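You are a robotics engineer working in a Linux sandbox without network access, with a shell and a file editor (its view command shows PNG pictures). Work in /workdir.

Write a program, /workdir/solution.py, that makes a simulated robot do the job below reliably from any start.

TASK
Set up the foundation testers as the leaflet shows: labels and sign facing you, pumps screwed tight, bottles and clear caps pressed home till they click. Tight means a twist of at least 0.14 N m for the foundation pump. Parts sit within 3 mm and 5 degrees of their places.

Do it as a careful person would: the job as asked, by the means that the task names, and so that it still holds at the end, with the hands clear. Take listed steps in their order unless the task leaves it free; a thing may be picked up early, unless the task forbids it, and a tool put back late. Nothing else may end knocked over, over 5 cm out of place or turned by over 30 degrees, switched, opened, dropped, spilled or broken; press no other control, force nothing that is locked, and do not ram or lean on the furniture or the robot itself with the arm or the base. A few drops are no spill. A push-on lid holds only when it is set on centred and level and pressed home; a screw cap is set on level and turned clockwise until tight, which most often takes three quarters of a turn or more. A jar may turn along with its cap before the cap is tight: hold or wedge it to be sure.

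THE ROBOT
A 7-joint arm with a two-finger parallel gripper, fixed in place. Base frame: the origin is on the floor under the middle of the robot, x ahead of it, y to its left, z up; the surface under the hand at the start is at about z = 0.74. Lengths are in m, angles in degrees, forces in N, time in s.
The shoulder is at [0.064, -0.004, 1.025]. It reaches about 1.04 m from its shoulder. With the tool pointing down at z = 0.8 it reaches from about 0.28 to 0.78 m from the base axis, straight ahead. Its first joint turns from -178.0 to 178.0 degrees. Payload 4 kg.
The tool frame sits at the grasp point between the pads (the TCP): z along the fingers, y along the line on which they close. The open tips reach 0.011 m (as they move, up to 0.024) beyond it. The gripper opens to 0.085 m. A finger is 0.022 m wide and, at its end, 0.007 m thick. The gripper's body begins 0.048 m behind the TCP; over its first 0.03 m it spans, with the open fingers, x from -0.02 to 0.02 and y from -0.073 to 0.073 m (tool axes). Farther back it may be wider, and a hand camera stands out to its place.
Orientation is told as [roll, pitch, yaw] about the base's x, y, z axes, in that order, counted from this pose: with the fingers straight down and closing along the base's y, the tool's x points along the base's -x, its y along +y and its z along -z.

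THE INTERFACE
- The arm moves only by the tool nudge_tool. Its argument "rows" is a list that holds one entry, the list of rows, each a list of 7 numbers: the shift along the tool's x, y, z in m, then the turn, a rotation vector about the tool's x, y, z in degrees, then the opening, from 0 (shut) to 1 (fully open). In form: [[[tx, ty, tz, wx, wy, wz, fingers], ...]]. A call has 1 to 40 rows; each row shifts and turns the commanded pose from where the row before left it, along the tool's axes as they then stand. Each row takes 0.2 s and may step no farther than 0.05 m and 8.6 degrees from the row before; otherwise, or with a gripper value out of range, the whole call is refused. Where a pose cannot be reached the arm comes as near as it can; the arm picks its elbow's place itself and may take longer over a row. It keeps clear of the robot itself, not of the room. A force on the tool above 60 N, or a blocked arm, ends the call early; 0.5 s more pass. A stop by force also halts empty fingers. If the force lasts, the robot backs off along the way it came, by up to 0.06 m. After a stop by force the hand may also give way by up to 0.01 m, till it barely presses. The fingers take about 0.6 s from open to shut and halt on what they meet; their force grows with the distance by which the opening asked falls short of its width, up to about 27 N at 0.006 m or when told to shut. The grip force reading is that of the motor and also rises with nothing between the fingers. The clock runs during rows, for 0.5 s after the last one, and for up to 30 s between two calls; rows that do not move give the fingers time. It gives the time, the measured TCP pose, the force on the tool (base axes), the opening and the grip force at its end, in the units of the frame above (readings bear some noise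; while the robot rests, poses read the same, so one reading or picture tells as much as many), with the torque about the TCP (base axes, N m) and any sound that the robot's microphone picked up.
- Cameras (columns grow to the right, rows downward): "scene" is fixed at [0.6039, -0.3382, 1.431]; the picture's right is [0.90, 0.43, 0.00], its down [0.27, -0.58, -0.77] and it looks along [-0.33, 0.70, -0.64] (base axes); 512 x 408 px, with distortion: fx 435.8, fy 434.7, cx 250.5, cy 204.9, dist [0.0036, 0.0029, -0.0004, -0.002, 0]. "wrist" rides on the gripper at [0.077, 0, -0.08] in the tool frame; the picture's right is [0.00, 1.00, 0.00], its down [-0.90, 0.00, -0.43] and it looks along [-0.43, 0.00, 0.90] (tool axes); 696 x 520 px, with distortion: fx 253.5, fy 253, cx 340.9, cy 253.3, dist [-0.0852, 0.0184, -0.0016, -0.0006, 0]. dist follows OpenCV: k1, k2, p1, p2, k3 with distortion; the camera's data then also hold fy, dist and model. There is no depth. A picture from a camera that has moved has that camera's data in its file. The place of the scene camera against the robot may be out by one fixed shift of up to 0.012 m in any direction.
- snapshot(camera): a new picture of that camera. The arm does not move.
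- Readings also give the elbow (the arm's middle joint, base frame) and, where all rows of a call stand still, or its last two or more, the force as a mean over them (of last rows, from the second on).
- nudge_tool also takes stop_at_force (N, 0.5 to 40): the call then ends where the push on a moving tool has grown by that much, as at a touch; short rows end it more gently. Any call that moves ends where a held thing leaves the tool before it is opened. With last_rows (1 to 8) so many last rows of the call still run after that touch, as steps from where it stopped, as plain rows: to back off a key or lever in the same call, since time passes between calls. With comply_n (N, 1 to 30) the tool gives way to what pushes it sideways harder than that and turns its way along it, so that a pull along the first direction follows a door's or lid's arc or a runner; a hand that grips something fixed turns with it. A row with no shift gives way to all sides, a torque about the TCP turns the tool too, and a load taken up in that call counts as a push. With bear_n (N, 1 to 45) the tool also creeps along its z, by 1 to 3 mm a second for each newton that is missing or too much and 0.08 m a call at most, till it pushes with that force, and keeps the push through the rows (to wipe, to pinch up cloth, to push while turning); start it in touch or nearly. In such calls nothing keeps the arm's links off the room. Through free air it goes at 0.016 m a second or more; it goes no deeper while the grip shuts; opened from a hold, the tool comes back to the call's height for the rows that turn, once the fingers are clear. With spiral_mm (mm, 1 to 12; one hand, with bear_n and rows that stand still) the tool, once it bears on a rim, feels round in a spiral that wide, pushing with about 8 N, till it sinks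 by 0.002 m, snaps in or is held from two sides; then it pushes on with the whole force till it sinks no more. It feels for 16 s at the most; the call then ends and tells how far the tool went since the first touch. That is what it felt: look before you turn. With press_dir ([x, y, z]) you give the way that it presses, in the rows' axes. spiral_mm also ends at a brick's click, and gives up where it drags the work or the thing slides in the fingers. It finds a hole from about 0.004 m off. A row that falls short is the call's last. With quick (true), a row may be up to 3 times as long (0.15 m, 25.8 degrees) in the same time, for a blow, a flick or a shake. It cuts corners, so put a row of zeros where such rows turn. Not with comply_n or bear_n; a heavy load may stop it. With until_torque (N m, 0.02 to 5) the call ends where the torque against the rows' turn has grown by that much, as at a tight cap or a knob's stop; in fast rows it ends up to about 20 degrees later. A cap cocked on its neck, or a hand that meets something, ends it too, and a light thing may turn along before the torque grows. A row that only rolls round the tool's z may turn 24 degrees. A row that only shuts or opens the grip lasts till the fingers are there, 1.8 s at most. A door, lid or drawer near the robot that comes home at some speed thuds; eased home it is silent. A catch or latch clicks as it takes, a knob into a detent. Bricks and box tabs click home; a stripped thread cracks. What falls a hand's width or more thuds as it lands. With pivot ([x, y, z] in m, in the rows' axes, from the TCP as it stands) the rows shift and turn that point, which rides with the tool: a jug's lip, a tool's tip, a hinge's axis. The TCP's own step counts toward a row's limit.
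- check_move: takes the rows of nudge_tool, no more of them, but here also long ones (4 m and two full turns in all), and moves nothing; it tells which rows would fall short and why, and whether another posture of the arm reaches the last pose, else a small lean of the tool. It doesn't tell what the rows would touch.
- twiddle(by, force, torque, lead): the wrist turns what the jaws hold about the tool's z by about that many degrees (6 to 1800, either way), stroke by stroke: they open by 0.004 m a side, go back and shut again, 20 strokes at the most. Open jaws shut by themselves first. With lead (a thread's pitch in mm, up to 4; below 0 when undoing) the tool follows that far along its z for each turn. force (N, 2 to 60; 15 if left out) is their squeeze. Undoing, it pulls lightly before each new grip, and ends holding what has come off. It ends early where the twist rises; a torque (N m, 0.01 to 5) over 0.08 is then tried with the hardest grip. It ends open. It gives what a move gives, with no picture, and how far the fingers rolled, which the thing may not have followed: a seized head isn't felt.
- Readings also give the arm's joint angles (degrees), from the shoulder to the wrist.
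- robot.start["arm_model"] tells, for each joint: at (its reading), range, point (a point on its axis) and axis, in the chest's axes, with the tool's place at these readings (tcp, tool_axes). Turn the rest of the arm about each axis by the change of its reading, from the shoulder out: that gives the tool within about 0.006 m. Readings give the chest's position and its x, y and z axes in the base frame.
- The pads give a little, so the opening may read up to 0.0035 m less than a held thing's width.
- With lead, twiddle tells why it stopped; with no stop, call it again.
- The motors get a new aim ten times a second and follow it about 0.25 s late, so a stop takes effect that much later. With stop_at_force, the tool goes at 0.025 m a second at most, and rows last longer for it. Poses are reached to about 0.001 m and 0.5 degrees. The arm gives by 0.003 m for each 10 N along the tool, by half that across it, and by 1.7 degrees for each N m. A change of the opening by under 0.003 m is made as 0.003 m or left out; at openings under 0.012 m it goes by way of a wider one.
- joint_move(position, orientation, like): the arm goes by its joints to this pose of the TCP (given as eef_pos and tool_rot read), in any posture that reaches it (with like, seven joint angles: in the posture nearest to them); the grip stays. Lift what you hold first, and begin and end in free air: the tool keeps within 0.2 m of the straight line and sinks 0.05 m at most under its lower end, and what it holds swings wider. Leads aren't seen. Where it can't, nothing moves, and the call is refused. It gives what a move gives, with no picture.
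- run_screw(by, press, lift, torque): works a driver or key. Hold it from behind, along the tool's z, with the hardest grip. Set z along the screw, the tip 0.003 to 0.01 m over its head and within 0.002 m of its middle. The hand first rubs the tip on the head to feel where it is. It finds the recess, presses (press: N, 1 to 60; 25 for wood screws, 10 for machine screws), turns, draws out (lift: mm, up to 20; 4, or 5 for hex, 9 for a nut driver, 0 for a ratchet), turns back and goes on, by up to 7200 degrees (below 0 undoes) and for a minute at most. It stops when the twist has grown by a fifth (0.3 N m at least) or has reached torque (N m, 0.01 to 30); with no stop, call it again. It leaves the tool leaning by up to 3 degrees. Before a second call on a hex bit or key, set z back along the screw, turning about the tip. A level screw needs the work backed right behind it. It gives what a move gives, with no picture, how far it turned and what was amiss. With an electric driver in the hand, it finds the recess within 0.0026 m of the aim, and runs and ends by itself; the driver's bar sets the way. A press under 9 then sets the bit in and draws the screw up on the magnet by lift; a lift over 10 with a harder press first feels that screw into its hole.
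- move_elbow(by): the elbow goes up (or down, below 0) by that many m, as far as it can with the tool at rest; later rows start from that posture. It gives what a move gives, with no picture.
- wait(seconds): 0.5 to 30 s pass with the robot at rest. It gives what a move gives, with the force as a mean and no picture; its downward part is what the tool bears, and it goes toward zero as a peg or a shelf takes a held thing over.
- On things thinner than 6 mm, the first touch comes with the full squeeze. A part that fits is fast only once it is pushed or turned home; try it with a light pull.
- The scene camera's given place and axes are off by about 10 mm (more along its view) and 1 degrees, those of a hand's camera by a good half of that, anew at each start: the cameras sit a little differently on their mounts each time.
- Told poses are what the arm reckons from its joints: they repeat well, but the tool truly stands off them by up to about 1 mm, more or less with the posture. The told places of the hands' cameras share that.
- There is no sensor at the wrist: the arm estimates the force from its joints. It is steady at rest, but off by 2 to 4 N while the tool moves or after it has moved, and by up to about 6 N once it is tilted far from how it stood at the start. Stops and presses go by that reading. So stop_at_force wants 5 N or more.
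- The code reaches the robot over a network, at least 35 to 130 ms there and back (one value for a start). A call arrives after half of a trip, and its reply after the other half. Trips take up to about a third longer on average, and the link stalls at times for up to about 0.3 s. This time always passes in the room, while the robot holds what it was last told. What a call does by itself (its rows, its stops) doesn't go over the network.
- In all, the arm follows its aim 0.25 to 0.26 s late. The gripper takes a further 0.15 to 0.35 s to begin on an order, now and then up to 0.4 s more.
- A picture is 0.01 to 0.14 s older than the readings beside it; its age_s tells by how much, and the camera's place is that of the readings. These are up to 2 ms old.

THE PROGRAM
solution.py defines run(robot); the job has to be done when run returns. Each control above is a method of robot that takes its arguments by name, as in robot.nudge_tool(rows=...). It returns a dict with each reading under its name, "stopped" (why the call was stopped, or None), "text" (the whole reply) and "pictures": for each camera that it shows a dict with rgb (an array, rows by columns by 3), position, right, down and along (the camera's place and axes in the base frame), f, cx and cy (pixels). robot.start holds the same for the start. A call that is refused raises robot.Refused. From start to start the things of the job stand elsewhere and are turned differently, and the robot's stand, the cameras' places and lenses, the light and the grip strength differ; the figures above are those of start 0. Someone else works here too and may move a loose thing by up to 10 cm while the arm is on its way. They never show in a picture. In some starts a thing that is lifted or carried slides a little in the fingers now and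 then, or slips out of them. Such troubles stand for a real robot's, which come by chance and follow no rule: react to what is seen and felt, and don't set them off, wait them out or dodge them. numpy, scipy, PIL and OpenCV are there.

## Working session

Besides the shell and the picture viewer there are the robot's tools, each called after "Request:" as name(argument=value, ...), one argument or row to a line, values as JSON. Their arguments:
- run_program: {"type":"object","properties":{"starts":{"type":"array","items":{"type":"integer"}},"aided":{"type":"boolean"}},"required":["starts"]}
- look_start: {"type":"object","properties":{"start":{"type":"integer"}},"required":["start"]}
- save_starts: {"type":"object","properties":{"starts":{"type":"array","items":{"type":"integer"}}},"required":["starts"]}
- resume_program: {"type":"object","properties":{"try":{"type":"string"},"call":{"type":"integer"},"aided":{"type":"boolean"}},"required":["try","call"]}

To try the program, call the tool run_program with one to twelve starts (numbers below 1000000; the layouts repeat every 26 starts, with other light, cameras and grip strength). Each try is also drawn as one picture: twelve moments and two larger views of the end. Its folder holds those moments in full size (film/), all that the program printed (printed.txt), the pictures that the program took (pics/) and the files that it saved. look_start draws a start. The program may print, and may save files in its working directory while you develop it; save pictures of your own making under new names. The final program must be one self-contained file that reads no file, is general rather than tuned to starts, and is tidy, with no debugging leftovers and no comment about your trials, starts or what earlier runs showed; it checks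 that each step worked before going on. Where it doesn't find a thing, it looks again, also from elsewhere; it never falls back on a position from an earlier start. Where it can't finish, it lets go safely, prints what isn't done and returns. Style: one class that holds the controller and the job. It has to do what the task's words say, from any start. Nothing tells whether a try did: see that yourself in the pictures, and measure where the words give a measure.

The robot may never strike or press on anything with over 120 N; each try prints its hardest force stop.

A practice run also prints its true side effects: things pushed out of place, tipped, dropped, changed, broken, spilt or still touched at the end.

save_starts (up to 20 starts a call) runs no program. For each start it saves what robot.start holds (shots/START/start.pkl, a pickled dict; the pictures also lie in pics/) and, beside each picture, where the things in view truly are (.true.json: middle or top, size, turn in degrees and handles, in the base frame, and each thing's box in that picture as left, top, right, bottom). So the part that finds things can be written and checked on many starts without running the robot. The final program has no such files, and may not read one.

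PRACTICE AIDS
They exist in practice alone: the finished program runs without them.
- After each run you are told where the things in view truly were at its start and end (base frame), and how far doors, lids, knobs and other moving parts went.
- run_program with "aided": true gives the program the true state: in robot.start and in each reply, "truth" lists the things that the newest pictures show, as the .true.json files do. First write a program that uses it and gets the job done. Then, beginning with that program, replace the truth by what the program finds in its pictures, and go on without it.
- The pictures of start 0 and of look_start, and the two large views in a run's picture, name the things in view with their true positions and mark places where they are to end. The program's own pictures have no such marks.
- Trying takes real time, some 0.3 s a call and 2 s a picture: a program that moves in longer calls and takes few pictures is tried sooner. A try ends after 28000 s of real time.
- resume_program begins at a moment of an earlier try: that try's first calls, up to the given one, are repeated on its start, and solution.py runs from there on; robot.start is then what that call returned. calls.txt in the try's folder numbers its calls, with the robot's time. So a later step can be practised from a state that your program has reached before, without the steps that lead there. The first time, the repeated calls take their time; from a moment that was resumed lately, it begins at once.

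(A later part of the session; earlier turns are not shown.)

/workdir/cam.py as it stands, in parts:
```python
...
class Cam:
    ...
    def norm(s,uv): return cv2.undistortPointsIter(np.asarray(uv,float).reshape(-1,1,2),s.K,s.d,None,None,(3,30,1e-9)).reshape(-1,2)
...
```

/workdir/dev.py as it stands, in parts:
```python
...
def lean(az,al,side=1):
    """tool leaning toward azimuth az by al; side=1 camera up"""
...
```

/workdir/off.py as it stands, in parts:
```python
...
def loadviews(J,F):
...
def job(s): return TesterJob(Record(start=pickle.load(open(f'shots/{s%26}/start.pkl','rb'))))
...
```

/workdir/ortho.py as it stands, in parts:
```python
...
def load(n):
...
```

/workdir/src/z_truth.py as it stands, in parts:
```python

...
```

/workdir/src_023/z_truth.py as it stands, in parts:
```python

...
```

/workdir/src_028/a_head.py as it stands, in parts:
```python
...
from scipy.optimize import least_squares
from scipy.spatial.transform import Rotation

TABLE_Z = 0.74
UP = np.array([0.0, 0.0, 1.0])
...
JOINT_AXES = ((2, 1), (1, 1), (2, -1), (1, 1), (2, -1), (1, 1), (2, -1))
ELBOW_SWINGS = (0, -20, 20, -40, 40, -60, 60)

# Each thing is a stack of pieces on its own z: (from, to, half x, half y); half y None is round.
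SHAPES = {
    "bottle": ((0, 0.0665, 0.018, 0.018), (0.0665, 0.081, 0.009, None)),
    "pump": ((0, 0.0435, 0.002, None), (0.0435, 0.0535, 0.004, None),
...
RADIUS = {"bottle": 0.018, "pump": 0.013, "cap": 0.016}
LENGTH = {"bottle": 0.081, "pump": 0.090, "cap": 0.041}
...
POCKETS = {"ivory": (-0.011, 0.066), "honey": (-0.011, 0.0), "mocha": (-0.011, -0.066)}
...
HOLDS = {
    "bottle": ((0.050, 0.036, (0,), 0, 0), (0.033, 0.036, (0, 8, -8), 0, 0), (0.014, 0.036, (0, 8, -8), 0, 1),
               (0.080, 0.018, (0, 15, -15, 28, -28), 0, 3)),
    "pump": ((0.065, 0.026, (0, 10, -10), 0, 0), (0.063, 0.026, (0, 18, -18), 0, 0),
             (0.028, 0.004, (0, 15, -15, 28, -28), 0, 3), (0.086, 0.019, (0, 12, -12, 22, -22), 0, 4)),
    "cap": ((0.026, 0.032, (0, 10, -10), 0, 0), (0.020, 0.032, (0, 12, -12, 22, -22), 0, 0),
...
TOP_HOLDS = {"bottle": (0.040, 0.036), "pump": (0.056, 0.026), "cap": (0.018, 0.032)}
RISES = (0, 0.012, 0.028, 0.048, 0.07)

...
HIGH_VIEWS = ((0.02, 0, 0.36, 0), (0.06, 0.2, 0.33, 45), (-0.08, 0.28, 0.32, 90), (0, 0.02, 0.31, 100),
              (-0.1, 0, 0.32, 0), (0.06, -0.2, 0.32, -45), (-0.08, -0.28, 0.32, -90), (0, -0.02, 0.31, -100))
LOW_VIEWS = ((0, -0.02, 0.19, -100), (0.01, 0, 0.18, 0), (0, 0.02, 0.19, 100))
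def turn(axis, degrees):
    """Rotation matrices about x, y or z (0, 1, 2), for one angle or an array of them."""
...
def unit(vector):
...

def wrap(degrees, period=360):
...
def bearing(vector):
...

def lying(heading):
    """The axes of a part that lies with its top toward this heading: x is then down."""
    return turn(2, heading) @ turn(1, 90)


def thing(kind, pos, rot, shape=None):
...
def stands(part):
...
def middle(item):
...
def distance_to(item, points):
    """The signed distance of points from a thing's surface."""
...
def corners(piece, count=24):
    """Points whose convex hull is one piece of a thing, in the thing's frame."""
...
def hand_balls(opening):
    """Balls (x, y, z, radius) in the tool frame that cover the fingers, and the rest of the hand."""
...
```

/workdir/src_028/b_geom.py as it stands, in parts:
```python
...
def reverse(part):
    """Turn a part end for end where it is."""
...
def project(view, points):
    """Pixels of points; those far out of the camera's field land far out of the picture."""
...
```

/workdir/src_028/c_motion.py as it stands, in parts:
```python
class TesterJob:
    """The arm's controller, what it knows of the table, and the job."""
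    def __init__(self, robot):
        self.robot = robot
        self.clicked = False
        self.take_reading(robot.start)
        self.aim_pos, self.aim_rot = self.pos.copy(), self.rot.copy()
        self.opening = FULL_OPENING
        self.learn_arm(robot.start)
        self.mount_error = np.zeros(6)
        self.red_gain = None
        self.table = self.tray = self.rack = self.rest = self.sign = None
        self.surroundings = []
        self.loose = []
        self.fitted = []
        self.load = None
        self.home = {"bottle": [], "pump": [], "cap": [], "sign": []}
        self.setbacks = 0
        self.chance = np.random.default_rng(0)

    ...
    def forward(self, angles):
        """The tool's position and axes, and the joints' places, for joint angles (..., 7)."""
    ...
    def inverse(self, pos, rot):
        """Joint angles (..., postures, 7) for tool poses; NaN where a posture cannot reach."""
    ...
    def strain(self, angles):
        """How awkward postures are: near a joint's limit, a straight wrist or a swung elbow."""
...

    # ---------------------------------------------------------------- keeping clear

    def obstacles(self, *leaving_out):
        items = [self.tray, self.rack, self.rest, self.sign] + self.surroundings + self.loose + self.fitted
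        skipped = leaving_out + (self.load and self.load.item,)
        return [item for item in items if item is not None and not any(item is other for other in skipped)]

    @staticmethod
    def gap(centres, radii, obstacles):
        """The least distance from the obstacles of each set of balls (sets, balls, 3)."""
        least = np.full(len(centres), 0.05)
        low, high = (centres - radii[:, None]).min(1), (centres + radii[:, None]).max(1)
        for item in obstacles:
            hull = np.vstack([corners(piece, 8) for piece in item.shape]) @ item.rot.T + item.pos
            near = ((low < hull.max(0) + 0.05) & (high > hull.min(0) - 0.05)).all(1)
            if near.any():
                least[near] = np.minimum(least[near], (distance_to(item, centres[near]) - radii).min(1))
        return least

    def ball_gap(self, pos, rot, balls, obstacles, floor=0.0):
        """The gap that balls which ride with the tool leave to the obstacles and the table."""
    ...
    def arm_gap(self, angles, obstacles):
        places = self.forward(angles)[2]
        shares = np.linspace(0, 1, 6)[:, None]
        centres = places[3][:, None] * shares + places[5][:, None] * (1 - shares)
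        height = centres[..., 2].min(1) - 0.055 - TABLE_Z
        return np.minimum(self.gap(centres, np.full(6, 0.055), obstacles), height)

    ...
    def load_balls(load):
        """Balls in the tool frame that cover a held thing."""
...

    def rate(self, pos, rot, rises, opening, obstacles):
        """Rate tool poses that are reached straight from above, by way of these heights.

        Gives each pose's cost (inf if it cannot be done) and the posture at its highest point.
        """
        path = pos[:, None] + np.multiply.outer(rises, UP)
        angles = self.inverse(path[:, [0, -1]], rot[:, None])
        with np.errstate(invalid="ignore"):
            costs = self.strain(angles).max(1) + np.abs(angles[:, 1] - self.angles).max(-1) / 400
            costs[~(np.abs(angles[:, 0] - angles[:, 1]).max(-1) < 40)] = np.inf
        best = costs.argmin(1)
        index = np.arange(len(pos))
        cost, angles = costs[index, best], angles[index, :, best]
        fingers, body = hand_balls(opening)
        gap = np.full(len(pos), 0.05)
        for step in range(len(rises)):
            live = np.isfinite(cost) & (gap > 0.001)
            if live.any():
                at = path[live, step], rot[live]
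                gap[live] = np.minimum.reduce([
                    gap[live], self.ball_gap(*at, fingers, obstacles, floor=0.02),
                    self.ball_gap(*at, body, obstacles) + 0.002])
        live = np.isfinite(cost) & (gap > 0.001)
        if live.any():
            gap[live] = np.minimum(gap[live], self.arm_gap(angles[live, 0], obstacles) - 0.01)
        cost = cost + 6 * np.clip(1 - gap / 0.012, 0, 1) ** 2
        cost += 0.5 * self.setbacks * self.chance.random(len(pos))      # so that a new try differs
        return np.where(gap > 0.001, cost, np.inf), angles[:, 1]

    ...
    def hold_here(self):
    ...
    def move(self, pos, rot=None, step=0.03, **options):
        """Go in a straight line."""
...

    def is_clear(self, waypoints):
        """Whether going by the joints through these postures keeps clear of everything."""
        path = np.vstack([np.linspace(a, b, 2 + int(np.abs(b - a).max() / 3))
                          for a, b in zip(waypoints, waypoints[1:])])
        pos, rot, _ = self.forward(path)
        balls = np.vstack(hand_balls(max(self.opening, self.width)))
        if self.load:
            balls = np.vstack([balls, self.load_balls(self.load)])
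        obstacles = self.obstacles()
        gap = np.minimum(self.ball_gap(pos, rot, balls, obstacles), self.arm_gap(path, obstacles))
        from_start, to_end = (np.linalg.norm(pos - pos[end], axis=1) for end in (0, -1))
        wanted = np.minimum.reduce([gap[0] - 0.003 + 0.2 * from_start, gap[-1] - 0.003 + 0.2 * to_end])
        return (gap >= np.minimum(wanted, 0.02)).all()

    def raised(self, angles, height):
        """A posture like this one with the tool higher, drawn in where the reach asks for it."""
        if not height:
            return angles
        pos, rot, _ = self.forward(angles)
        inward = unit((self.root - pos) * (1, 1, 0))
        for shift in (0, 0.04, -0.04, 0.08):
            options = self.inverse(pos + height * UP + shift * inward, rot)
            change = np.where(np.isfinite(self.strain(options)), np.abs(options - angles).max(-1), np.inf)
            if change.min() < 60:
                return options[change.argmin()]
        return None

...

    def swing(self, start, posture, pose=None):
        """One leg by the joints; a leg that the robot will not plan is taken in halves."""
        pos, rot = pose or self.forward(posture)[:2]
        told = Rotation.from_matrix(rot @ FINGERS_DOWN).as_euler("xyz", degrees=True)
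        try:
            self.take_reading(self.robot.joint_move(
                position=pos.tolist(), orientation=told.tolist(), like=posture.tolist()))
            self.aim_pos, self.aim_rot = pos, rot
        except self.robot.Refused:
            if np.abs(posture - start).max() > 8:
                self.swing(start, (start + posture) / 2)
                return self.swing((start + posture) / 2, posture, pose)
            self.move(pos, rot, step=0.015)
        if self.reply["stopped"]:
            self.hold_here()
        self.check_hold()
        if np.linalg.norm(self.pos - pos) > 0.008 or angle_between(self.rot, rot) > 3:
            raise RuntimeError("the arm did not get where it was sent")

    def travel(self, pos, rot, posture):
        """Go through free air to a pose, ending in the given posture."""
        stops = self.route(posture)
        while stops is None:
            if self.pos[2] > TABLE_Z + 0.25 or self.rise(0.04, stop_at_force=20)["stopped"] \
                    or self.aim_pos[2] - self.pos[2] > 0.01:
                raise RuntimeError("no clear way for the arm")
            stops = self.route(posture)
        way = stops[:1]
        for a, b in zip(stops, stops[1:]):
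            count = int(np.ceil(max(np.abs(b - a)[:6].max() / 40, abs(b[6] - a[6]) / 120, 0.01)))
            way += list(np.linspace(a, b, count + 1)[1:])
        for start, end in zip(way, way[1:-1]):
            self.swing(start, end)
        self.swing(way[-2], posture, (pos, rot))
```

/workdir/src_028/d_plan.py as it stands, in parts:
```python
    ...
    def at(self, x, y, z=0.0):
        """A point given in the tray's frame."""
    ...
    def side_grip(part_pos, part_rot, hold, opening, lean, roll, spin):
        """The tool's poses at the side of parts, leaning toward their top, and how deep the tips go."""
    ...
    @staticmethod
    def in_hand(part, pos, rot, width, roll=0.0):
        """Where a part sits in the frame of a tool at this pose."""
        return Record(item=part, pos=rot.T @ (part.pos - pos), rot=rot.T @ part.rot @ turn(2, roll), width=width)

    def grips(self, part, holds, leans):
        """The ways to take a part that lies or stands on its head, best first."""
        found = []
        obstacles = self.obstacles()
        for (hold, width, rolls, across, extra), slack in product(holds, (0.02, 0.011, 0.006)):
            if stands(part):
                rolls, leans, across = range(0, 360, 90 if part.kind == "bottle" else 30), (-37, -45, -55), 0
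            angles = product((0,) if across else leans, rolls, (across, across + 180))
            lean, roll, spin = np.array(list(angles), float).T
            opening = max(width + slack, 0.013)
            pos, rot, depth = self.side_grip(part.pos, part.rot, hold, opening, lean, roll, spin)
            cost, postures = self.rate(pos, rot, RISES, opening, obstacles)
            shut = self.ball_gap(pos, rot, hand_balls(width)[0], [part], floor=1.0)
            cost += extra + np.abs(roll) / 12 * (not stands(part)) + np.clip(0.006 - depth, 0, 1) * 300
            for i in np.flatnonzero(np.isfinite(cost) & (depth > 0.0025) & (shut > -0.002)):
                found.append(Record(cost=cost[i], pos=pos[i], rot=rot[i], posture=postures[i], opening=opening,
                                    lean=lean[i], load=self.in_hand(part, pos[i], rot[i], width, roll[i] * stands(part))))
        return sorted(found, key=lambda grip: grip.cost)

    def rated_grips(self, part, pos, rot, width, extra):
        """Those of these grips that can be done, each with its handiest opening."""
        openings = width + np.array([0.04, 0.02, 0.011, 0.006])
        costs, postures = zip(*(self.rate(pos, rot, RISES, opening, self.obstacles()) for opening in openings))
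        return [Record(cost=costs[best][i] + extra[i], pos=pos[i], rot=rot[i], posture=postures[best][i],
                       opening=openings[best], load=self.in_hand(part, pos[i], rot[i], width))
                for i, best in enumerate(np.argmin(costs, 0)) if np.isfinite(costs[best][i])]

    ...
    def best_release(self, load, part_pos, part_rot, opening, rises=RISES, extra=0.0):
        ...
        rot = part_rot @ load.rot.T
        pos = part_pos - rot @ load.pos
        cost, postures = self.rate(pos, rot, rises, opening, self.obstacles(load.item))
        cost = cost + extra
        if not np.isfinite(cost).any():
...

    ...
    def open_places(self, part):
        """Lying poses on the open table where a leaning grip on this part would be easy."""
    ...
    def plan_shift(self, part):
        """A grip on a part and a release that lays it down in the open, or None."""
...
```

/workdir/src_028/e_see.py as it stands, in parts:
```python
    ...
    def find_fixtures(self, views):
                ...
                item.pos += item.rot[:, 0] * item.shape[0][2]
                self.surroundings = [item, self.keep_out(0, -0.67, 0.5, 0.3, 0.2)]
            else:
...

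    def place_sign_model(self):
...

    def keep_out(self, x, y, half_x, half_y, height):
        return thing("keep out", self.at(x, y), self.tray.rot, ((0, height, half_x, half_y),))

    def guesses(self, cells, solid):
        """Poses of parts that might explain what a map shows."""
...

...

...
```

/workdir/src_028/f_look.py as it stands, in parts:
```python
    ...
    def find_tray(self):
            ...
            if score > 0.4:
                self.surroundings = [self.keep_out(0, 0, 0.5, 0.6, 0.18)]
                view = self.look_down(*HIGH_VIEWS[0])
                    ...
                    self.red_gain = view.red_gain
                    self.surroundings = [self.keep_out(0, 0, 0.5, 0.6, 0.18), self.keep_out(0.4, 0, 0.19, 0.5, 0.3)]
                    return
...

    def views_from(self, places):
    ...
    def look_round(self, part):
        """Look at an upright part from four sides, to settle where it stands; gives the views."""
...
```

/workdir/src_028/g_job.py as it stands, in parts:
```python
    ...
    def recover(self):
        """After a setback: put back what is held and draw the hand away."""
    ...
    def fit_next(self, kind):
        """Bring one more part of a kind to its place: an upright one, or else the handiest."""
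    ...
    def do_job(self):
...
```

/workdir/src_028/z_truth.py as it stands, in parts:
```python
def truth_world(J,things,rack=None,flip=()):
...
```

```bash
cd /workdir; python3 - <<'E'
import re
def sub(f,a,b,n=1):
    s=open(f).read(); assert s.count(a)>=1,(f,a); open(f,'w').write(s.replace(a,b) if n==0 else s.replace(a,b,n))
def between(f,a,b,new):
    s=open(f).read(); i=s.index(a); j=s.index(b,i) if b else len(s); open(f,'w').write(s[:i]+new+s[j:])
A,C,D,E_,F,G=('src/%s.py'%n for n in 'a_head c_motion d_plan e_see f_look g_job'.split())
sub(A,"from scipy.spatial.transform","from scipy.sparse.csgraph import dijkstra\nfrom scipy.spatial.transform")
sub(A,"ELBOW_SWINGS = (0, -20, 20, -40, 40, -60, 60)\n","""ELBOW_SWINGS = (0, -20, 20, -40, 40, -60, 60)
JOINT_EFFORT = np.array([1, 1, 1, 1, 1, 1, 0.4])
# The robot's own mast and the foot of its arm: (x, y, height, radius).
ROBOT_COLUMNS = ((-0.07, 0.19, 1.2, 0.07), (0.06, 0.0, 0.35, 0.07))
""")
sub(C,"""        self.surroundings = []
        self.loose""","""        self.columns = [thing("keep out", (x, y, TABLE_Z), np.eye(3), ((0, height, radius, None),))
                        for x, y, height, radius in ROBOT_COLUMNS]
        self.surroundings = []
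        self.loose""")
sub(C,"items = [self.tray, self.rack, self.rest, self.sign] + self.surroundings + self.loose + self.fitted",
 "items = [self.tray, self.rack, self.rest, self.sign, *self.columns, *self.surroundings, *self.loose, *self.fitted]")
between(C,"        low, high = (centres - radii","        return least","""        hubs = centres.mean(1)
        spread = (np.linalg.norm(centres - hubs[:, None], axis=-1) + radii).max(initial=0)
        for item in obstacles:
            near = distance_to(item, hubs) < spread + np.minimum(least, 0.025)
            if near.any():
                least[near] = np.minimum(least[near], (distance_to(item, centres[near]) - radii).min(1))
""")
sub(C,"least = np.full(len(centres), 0.05)","least = np.full(len(centres), AMPLE_GAP)")
sub(C,"np.minimum(least, 0.025)","least")
sub(A,"RISES = (0,","AMPLE_GAP = 0.03\nRISES = (0,")
between(C,"        shares = np.linspace(0, 1, 6)[:, None]","    @staticmethod\n    def load_balls","""        centres = np.concatenate([np.linspace(places[2], places[3], 2, endpoint=False, axis=1),
                                  np.linspace(places[3], places[5], 6, axis=1)], 1)
        height = centres[..., 2].min(1) - 0.055 - TABLE_Z
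        return np.minimum(self.gap(centres, np.full(8, 0.055), obstacles), height)

""")
sub(C,"def rate(self, pos, rot, rises, opening, obstacles):","def rate(self, pos, rot, rises, opening, obstacles, coming_from=None):")
sub(C,"""            costs = self.strain(angles).max(1) + np.abs(angles[:, 1] - self.angles).max(-1) / 400
""","""            before = self.angles if coming_from is None else coming_from
            costs = self.strain(angles).max(1) + effort(before, angles[:, 1]) / 300
            costs += angles[:, 1, :, 5] * before[5] < 0
""")
sub(C,"gap = np.full(len(pos), 0.05)","gap = np.full(len(pos), AMPLE_GAP)")
sub(A,"def lying(heading):",'''def effort(first, second):
    """How long a way it is between postures."""
    return (np.abs(first - second) * JOINT_EFFORT).max(-1)


def lying(heading):''')
between(C,"    def is_clear(self","    def raised(",'''    def free_test(self, goal):
        """A test of whether postures keep clear of everything; near here and the goal, less room will do."""
        fingers, body = hand_balls(max(self.opening, self.width))
        groups = [fingers, body] + ([self.load_balls(self.load)] if self.load else [])
        obstacles = self.obstacles()

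        def gaps(angles):
            pos, rot, _ = self.forward(angles)
            found = [self.ball_gap(pos, rot, balls, obstacles) for balls in groups]
            return pos, np.minimum.reduce(found + [self.arm_gap(angles, obstacles)])

        def free(angles):
            pos, gap = gaps(angles)
            wanted = (end_gaps - 0.003 + 0.2 * np.linalg.norm(pos[:, None] - ends, axis=-1)).min(1)
            return gap >= np.minimum(wanted, 0.02)

        ends, end_gaps = gaps(np.array([self.angles, goal]))
        return free

''')
between(C,"    def raised(","    def swing(",'''    def raised(self, angles, heights):
        """Postures like this one with the tool higher, drawn in where the reach asks for it."""
        pos, rot, _ = self.forward(angles)
        inward = unit((self.root - pos) * (1, 1, 0))
        options = self.inverse(np.array([pos + height * UP + share * height * inward
                                         for height in heights for share in (0, 0.7)]), rot)
        change = np.where(np.isfinite(self.strain(options)), np.abs(options - angles).max(-1), np.inf)
        return options[np.arange(len(options)), change.argmin(1)][change.min(1) < 60]

    def route(self, goal):
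        """Postures that lead clear from here to the goal: the shortest way through a growing set of stops."""
        free = self.free_test(goal)
        stops = np.array([self.angles, goal])
        more = np.vstack([self.raised(angles, (0.03, 0.07, 0.13, 0.2)) for angles in (*stops, stops.mean(0))])
        tested = {}
        for scatter in (10, 20, 30, 40, 0):
            stops = np.vstack([stops, more[free(more)] if len(more) else more])
            lengths = effort(stops[:, None], stops) + 15
            lengths[[a for a, b in tested if not tested[a, b]], [b for a, b in tested if not tested[a, b]]] = np.inf
            for _ in range(150):
                toward_goal = dijkstra(lengths, indices=1, return_predecessors=True)[1]
                if toward_goal[0] < 0:
                    break
                way = [0]
                while way[-1] != 1:
                    way.append(toward_goal[way[-1]])
                for a, b in zip(way, way[1:]):
                    if (a, b) not in tested:
                        path = np.linspace(stops[a], stops[b], 2 + int(effort(stops[a], stops[b]) / 2.5))
                        tested[a, b] = tested[b, a] = free(path).all()
                    if not tested[a, b]:
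                        lengths[a, b] = lengths[b, a] = np.inf
                        break
                else:
                    return stops[way]
            pairs = stops[self.chance.integers(len(stops), size=(2, 80))]
            more = pairs.mean(0) + self.chance.normal(0, scatter, (80, 7)) * (0.6, 0.6, 0.6, 1, 1.5, 1, 2)
            more = more[np.isfinite(self.strain(more))]
        return None

''')
sub(C,"way = stops[:1]","way = [stops[0]]")
# surroundings
sub(E_,"self.surroundings = [item, self.keep_out(0, -0.67, 0.5, 0.3, 0.2)]","self.surroundings = [item, *self.beyond_table(high[0], low[1])]")
between(E_,"    def keep_out(","    def guesses(",'''    def keep_out(self, xs, ys, height):
        """A block that stands on the table's plane, between limits given in the tray's frame."""
        return thing("keep out", self.at(np.mean(xs), np.mean(ys)), self.tray.rot,
                     ((0, height, np.ptp(xs) / 2, np.ptp(ys) / 2),))

    def beyond_table(self, rear, right):
        """The wall behind the table, and the things and the leaflet on the next table."""
        return [self.keep_out((rear - 0.005, 1), (-1.5, 1.5), 1.2), self.keep_out((-0.5, 1), (-1, right - 0.055), 0.2),
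                self.keep_out((0.08, 1), (-1, right - 0.055), 0.3)]

''')
sub(F,"self.surroundings = [self.keep_out(0, 0, 0.5, 0.6, 0.18)]","self.surroundings = [self.keep_out((-0.5, 1), (-0.6, 0.6), 0.18), *self.beyond_table(0.25, -0.3)]")
sub(F,"self.surroundings = [self.keep_out(0, 0, 0.5, 0.6, 0.18), self.keep_out(0.4, 0, 0.19, 0.5, 0.3)]","self.surroundings.append(self.keep_out((0.21, 1), (-0.5, 0.5), 0.3))")
# planner
sub(D,"cost, postures = self.rate(pos, rot, rises, opening, self.obstacles(load.item))","cost, postures = self.rate(pos, rot, rises, opening, self.obstacles(load.item), load.posture)")
sub(D,"def in_hand(part, pos, rot, width, roll=0.0):","def in_hand(part, pos, rot, posture, width, roll=0.0):")
sub(D,"rot=rot.T @ part.rot @ turn(2, roll), width=width)","rot=rot.T @ part.rot @ turn(2, roll),\n                      posture=posture, width=width)")
sub(D,"self.in_hand(part, pos[i], rot[i], width, roll[i]","self.in_hand(part, pos[i], rot[i], postures[i], width, roll[i]")
sub(D,"self.in_hand(part, pos[i], rot[i], width))","self.in_hand(part, pos[i], rot[i], postures[best][i], width))")
E
cat > mock.py <<'E'
from off import *
import collections
LAY=pickle.load(open('v/layouts.pkl','rb'))
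class Fake:
    class Refused(Exception): pass
    def __init__(s,st): s.start=st
class Mock(TesterJob):
    def __init__(s,seed,T=None):
        TesterJob.__init__(s,Fake(pickle.load(open(f'shots/{seed%26}/start.pkl','rb')))); s.reply=dict(stopped=None); s.ev=[]; s.legs=0; s.secs=0; s.rng=np.random.default_rng(seed); s.T=T; s.slow=collections.Counter(); s.world=None
    def note(s,x): s.ev.append(x)
    def send(s,rows,**o):
        opt=s.inverse(s.aim_pos,s.aim_rot); d=np.nan_to_num(np.abs(opt-s.angles).max(-1),nan=999)
        if d.min()>45: s.note('IKFAIL'); s.hold_here(); return s.reply
        s.angles=opt[d.argmin()]; s.pos,s.rot=s.aim_pos.copy(),s.aim_rot.copy(); s.clicked|='bear_n' in o; s.secs+=0.2*len(rows)+0.5; return s.reply
    def set_opening(s,o): s.opening=o; s.width=o if o else s.nextw
    def swing(s,a,b,pose=None):
        s.secs+=1+effort(a,b)/20; s.angles=np.array(b); s.pos,s.rot=pose or s.forward(b)[:2]; s.hold_here(); s.legs+=1
    def route(s,g):
        t=time.time(); r=TesterJob.route(s,g); s.slow['route']+=time.time()-t
        if r is None: s.note('NOROUTE')
        elif len(r)>4: s.note('r%d'%len(r))
        return r
    def snapshot(s): return Record(pos=s.pos)
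    def fit(s,item,views,*a,**k): item.support=1; item.weight=100; return item
    def note_tone(s,*a): pass
    def name_shades(s): pass
    def find_open_end(s,cap,v): 
        if s.rng.random()<.5: reverse(cap)
        cap.way_known=True
    def find_label(s,b):
        n=len(s.look_round(b))
        if n<3: s.note('round%d'%n)
        b.rot=b.rot@turn(2,90.*s.rng.integers(4)); return True
    def end_views(s,p,sense):
        v=TesterJob.end_views(s,p,sense)
        if not all(v): s.note('ends%d'%sum(map(bool,v)))
        return v
    def check_grip(s): pass
    def feel_down(s,r,h): s.move(np.r_[s.aim_pos[:2],r.pos[2]+max(h,0)]); return max(h,0)
    def twist(s,d,**o): return 900 if d==1200 else 30
    def take(s,g):
        s.nextw=g.load.width; s.note('%s%.0f'%(g.load.item.kind[0].upper() if not stands(g.load.item) else g.load.item.kind[0],g.cost)); TesterJob.take(s,g)
    def forget(s,it): TesterJob.forget(s,it)
    def survey(s):
        if s.world: 
            s.note('|resurvey'); return
        s.world=True; build(s,s.T); s.table=thing('table',s.at(0.039,0),s.tray.rot,((-0.001,0,0.279,0.345),))
        keep=(s.surroundings,s.loose,s.rack,s.rest,s.sign); s.loose=[]; s.rack=s.rest=s.sign=None
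        s.surroundings=[s.keep_out((-0.5, 1), (-0.6, 0.6), 0.18), *s.beyond_table(0.25, -0.3),s.keep_out((0.21, 1), (-0.5, 0.5), 0.3)]
        n=len(s.views_from(HIGH_VIEWS)); s.surroundings,s.loose,s.rack,s.rest,s.sign=keep; n+=len(s.views_from(LOW_VIEWS))
        if n<11: s.note('views%d'%n)
    def do_step(s,kind):
        s.setbacks=0
        while s.wanted(kind) and s.setbacks<2:
            try:
                if not s.world: s.survey()
                s.fit_next(kind); s.setbacks=0
            except RuntimeError as e:
                s.note('!!'+str(e)); s.setbacks+=1; s.recover()
TRAYS=[(45,x,y) for x in (.51,.56,.61) for y in (-.27,-.32,-.37,-.42,-.47)]+[(0,.46,-.42),(0,.46,-.47)]
def build(J,T):
    if isinstance(T,list):
        truth_world(J,T); J.surroundings=J.surroundings[:1]+J.beyond_table(0.318,-0.345)
        for p in J.loose:
            if p.kind=='bottle': p.shade=p.name.split()[1]
        return
    g=np.random.default_rng(T); yaw,x,y=TRAYS[g.integers(len(TRAYS))]; S=turn(2,float(yaw))
    J.rack=thing('rack',S@(x,y,.74),S); J.tray=thing('tray',J.rack.pos+S@[0.0362,0.2355,0],S)
    fx,fy=(0.152,0) if g.random()<.6 else (g.uniform(.085,.155),g.uniform(-.1,.04))
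    J.surroundings=[thing('leaflet',J.at(fx,fy)+S@turn(1,27.)@[0.05,0,0],S@turn(1,27.))]+J.beyond_table(0.318,-0.345)
    def gap(p):
        ring=np.vstack([corners(pc,8) for pc in p.shape])@p.rot.T+p.pos
        k=g.integers(len(ring),size=(2,600)); u=g.random((600,1)); sp=np.vstack([ring,ring[k[0]]*u+ring[k[1]]*(1-u)])
        return min(distance_to(o,sp).min() for o in J.obstacles(p))
    while True:
        G=S@turn(2,g.uniform(-30,30)*(g.random()<.6)); r=thing('rest',J.at(g.uniform(0,.13),g.uniform(.17,.28)),G)
        if gap(r)>0.008 and np.hypot(r.pos[0]-.06,r.pos[1])<.735: J.rest=r; J.place_sign_model(); break
    for kind,lo,hi in (('bottle',-.14,.31),('pump',-.32,.11),('cap',-.2,.28)):
        for shade in POCKETS:
            while True:
                R=lying(g.uniform(0,360)); c=J.at(g.uniform(-.21,.15),g.uniform(lo,hi),RADIUS[kind]); p=thing(kind,c-R[:,2]*LENGTH[kind]/2,R)
                if gap(p)>(0.005 if g.random()<.25 else 0.02) and np.hypot(c[0]-.06,c[1])<.8: p.shade=shade if kind=='bottle' else None; J.loose.append(p); break
def one(s):
    import io,contextlib
    J=Mock(s,LAY[s] if s<26 else s); t=time.time()
    with contextlib.redirect_stdout(io.StringIO()) as o: J.do_job()
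    left=[(p.kind,np.round((middle(p)-J.tray.pos)@J.tray.rot,3)[:2].tolist(),round(float(np.hypot(middle(p)[0]-.06,middle(p)[1])),2)) for p in J.loose if p.kind=='bottle' or J.wanted(p.kind)]
    return '%d %s cpu%.0f(r%.0f) t%.0f %s %s'%(s,'ok' if 'set up' in o.getvalue() else 'FAIL',time.time()-t,J.slow['route'],J.secs,' '.join(J.ev),left or '')
if __name__=='__main__':
    from multiprocessing import Pool
    with Pool(2) as P:
        for r in P.imap(one,eval(sys.argv[1])): print(r,flush=True)
E
export OMP_NUM_THREADS=1 OPENBLAS_NUM_THREADS=1; timeout 560 python3 mock.py "[0,9,14,25]"
```

```text
0 ok cpu12(r2) t623 B1 b2 B2 b0 B1 B1 b0 P3 P5 p0 P4 P5 p0 P2 P6 p1 C2 c0 C2 c0 C0 C1 c0 s0 
9 FAIL cpu5(r1) t245 B2 b0 !!no grip was found on the bottle !!no grip was found on the bottle P5 p0 C1 c0 s0 [('bottle', [0.185, 0.288], 0.75), ('bottle', [0.102, 0.032], 0.68)]
14 ok cpu11(r2) t612 B3 b0 B3 b0 B3 b0 P3 P6 p1 P5 P6 p0 P7 P6 p0 C2 c0 C4 c0 C1 C1 c0 s0 
25 FAIL cpu8(r2) t597 B1 b0 B2 b0 B2 B1 b0 P5 p0 P6 p1 P7 P5 p0 C2 c0 C1 c0 C2 c0 !!the hand cannot bring the sign to its place !!the hand cannot bring the sign to its place 
```

```bash
cd /workdir; export OMP_NUM_THREADS=1 OPENBLAS_NUM_THREADS=1; timeout 570 python3 mock.py "list(range(26))+list(range(100,140))" | sed 's/no grip was found on the/NG/g; s/the hand cannot bring the/CB/g; s/ to its place//g' > v/mock.txt; grep -c " ok " v/mock.txt; grep -E "FAIL|!!|NOROUTE|views|round|ends" v/mock.txt | cut -c1-260
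```

```text
57
9 FAIL cpu5(r1) t245 B2 b0 !!NG bottle !!NG bottle P5 p0 C1 c0 s0 [('bottle', [0.185, 0.288], 0.75), ('bottle', [0.102, 0.032], 0.68)]
12 ok cpu16(r3) t614 B2 b0 B2 b0 B0 B1 b1 ends1 P6 P6 p0 P4 P5 p0 P6 P5 p0 C2 c0 C3 c0 C1 c0 s0 
21 FAIL cpu14(r2) t496 B1 b0 B2 b0 ends1 B2 B1 b0 P0 P6 p0 ends1 !!NG pump P4 P6 p1 ends1 !!NG pump ends1 !!NG pump C2 c0 C3 c0 s1 [('pump', [-0.075, -0.218], 0.52)]
24 FAIL cpu5(r1) t251 B3 b0 !!NG bottle !!NG bottle P7 p1 C5 c0 s4 [('bottle', [0.144, 0.328], 0.82), ('bottle', [0.091, 0.1], 0.7)]
25 FAIL cpu8(r2) t597 B1 b0 B2 b0 B2 B1 b0 P5 p0 P6 p1 P7 P5 p0 C2 c0 C1 c0 C2 c0 !!CB sign !!CB sign 
100 FAIL cpu11(r2) t550 B1 b0 B3 b0 B1 B1 b0 !!NG pump P1 P6 p1 !!NG pump P5 P5 p1 !!NG pump !!NG pump C1 c0 C2 c0 s1 [('pump', [-0.078, -0.284], 0.68)]
113 FAIL cpu7(r1) t420 B2 b0 B2 b0 B0 B2 b0 P0 P6 p1 !!NG pump !!NG pump C0 C1 c0 s0 [('pump', [0.027, -0.287], 0.72), ('pump', [0.073, -0.129], 0.66)]
118 FAIL cpu8(r1) t482 B1 b0 B3 b0 B4 b0 P2 P6 p0 P5 P5 p0 !!NG pump !!NG pump C1 c0 C3 c0 s1 [('pump', [-0.044, -0.305], 0.62)]
122 FAIL cpu9(r2) t563 B1 b0 B2 b0 B2 b0 P6 p1 P7 p2 P0 P5 p0 C4 c0 C2 c0 C8 c1 !!CB sign !!CB sign 
138 FAIL cpu13(r3) t587 B1 b0 B3 b0 B0 B1 b0 !!NG pump P0 P6 p1 !!NG pump P5 P6 p1 !!NG pump !!NG pump C1 C1 c0 C0 C1 c0 s2 [('pump', [0.058, -0.284], 0.72)]
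```

```bash
cd /workdir; cat > t22.py <<'E'
from mock import *
def diag(J,part):
    g=np.random.default_rng(0); out=[]
    for hold,width,rolls,across,extra in HOLDS[part.kind]:
        n=3000; lean=g.uniform(-60,60,n); roll=g.uniform(-1,1,n)*(20 if width==0.036 else 50); spin=across+180*g.integers(2,size=n); op=max(width+0.008,0.013)
        pos,rot,depth=J.side_grip(part.pos,part.rot,hold,op,lean,roll,spin)
        for rises in ((0,),RISES[:-1],RISES):
            c,q=J.rate(pos,rot,rises,op,J.obstacles()); c[depth<0.0025]=np.inf
            ok=np.isfinite(c); i=c.argmin()
            print('  hold',hold,len(rises),ok.sum(),'best %.1f lean %.0f roll %.0f'%(c[i],lean[i],roll[i]),np.round(q[i]) if ok.any() else '')
for s,c in ((9,(0.185,0.288)),(100,(-0.078,-0.284)),(113,(0.027,-0.287)),(118,(-0.044,-0.305)),(138,(0.058,-0.284))):
    J=Mock(s); build(J,LAY[s] if s<26 else s)
    p=min(J.loose,key=lambda p:np.linalg.norm(((middle(p)-J.tray.pos)@J.tray.rot)[:2]-c))
    print(s,p.kind,wrap(bearing(p.rot[:,2])-bearing(J.tray.rot[:,0]))); diag(J,p)
E
python3 t22.py | grep -v " 0 best"; python3 - <<'E'
import pickle,glob,numpy as np,os
os.chdir('/workdir')
from off import *
seen={}
J=job(61); J.__dict__.update(pickle.load(open('runs/028_start61/state0443.pkl','rb')))
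for f in glob.glob('runs/028_start61/v*.pkl')+glob.glob('runs/030_start61/v*.pkl'):
    for t in pickle.load(open(f,'rb'))['truth'] or []:
        c=(np.array(t['centre'])-J.tray.pos)@J.tray.rot
        if c[1]<-0.35 or c[1]>0.36 or abs(c[0])>0.33: seen[(t['name'],tuple(np.round(c[:2],2).tolist()))]=(t['size'],t['yaw'],t['foot_top_z'])
for k,v in seen.items(): print(k,v)
E
```

```text
9 bottle -74.0
  hold 0.05 1 73 best 4.3 lean -8 roll 7 [55. 72.  0. 34.  8. 67. 93.]
  hold 0.05 4 67 best 4.4 lean -6 roll 8 [54. 68.  0. 32.  6. 71. 95.]
  hold 0.05 5 55 best 4.6 lean -4 roll 8 [53. 66.  0. 32.  3. 73. 97.]
  hold 0.033 1 95 best 4.3 lean 3 roll 8 [ 51.  72.   0.  32.  -5.  69. 102.]
  hold 0.033 4 89 best 4.8 lean 5 roll 9 [ 50.  68.   0.  33.  -7.  72. 103.]
  hold 0.033 5 83 best 4.9 lean 4 roll 9 [ 51.  67.   0.  32.  -6.  73. 102.]
  hold 0.014 1 161 best 4.3 lean -22 roll 6 [64. 74.  0. 32. 23. 71. 79.]
  hold 0.014 4 152 best 4.5 lean -24 roll 7 [65. 70.  0. 33. 26. 73. 78.]
  hold 0.014 5 143 best 4.6 lean -24 roll 7 [65. 69.  0. 31. 25. 76. 79.]
  hold 0.08 1 2 best 4.7 lean 4 roll 11 [ 46.  71.   0.  35.  -8.  65. 108.]
  hold 0.08 4 1 best 4.7 lean 4 roll 11 [ 46.  68.   0.  32.  -7.  70. 107.]
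  hold 0.08 5 1 best 5.0 lean 4 roll 11 [ 46.  67.   0.  30.  -7.  73. 106.]
100 pump -6.041857829424657
113 pump 172.5984297045145
118 pump 12.043821754715509
  hold 0.065 1 3 best 4.6 lean 4 roll 15 [ 8. 74.  0. 29. -7. 92. 50.]
  hold 0.065 4 3 best 4.8 lean -0 roll 15 [  7.  66.   0.  37. -10.  88.  51.]
  hold 0.065 5 3 best 4.8 lean -0 roll 15 [  7.  65.   0.  35. -10.  90.  51.]
  hold 0.063 1 4 best 4.8 lean -14 roll 12 [  2.  60.   0.  63. -21.  60.  64.]
  hold 0.063 4 4 best 4.8 lean -14 roll 12 [  2.  56.   0.  61. -20.  65.  62.]
  hold 0.063 5 4 best 4.8 lean -14 roll 12 [  2.  54.   0.  60. -20.  68.  61.]
  hold 0.028 1 65 best 2.5 lean 10 roll 12 [ 9. 70.  0. 39. -0. 87. 49.]
  hold 0.028 4 65 best 3.1 lean -14 roll 4 [  2.  49.   0.  77. -17.  51.  65.]
  hold 0.028 5 65 best 3.1 lean -14 roll 4 [  2.  47.   0.  75. -17.  54.  64.]
138 pump 47.68347500665368
  hold 0.028 1 13 best 2.6 lean -19 roll 1 [ 13.  70.   0.  41. -20.  68.  87.]
  hold 0.028 4 13 best 2.7 lean -19 roll 1 [ 13.  67.   0.  39. -19.  73.  85.]
  hold 0.028 5 13 best 2.7 lean -19 roll 1 [ 13.  65.   0.  37. -19.  75.  84.]
('grooved post', (-0.09, -0.42)) ([0.024, 0.018, 0.177], -45.0, [0.746, 0.923])
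('globe bulb', (-0.07, -0.49)) ([0.034, 0.034, 0.06], -45.0, [0.752, 0.812])
('grooved post', (-0.17, -0.42)) ([0.024, 0.018, 0.177], -45.0, [0.746, 0.923])
('bulb and post rack', (-0.13, -0.46)) ([0.124, 0.18, 0.03], -45.0, [0.74, 0.77])
('globe bulb', (-0.13, -0.49)) ([0.034, 0.034, 0.06], -45.0, [0.752, 0.812])
('globe bulb', (-0.2, -0.49)) ([0.034, 0.034, 0.06], -45.0, [0.752, 0.812])
('foundation pump', (0.34, -0.14)) ([0.026, 0.026, 0.09], -139.0, [1.147, 1.242])
```

```bash
cd /workdir; cat > t22.py <<'E'
from mock import *
for s,c in ((9,(0.185,0.288)),(100,(-0.078,-0.284)),(113,(0.027,-0.287)),(118,(-0.044,-0.305)),(138,(0.058,-0.284))):
    J=Mock(s); build(J,LAY[s] if s<26 else s)
    p=min(J.loose,key=lambda p:np.linalg.norm(((middle(p)-J.tray.pos)@J.tray.rot)[:2]-c))
    G=J.grips(p, HOLDS[p.kind], (0, 12, -12, 25, -25, 37, -37, 50, -50)); pos,rot,ex=J.open_places(p)
    print(s,len(G),len(pos),[(round(g.cost,1),g.lean) for g in G[:4]],bool(J.plan_shift(p)))
E
python3 t22.py
```

```text
9 0 35 [] False
100 0 60 [] False
113 0 31 [] False
118 0 16 [] False
138 0 80 [] False
```

```bash
cd /workdir; cat > t23.py <<'E'
from off import *
J=job(61); J.__dict__.update(pickle.load(open('runs/028_start61/state0443.pkl','rb')))
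F=sorted(glob.glob('runs/028_start61/v00[0-5]*survey.pkl'))[:11]
V,T=loadviews(J,F)
x,y=np.arange(0.4,-0.35,-0.001),np.arange(-0.25,-0.85,-0.001)
cells=np.stack(np.meshgrid(x,y,[0.],indexing='ij'),-1)[:,:,0]@J.tray.rot.T+J.tray.pos
ims=[]
for i in (5,6,7):
    im=cv2.remap(V[i].rgb,project(V[i],cells).astype(np.float32),None,cv2.INTER_LINEAR).clip(0,255).astype(np.uint8)
    for yy in (-0.4,-0.5,-0.6,-0.7): cv2.line(im,(int((-0.25-yy)*1000),0),(int((-0.25-yy)*1000),750),(255,0,0),1)
    for xx in (0.3,0.2,0.1,0,-0.1,-0.2): cv2.line(im,(0,int((0.4-xx)*1000)),(600,int((0.4-xx)*1000)),(255,0,0) if xx else (0,255,0),1)
    print((V[i].pos-J.tray.pos)@J.tray.rot); ims.append(im)
cv2.imwrite('v/a.png',np.hstack(ims)[...,::-1])
E
python3 t23.py
```

```text
[0.002  0.0146 0.303 ]
[-0.0967  0.0009  0.3127]
[ 0.0657 -0.1981  0.3119]
```

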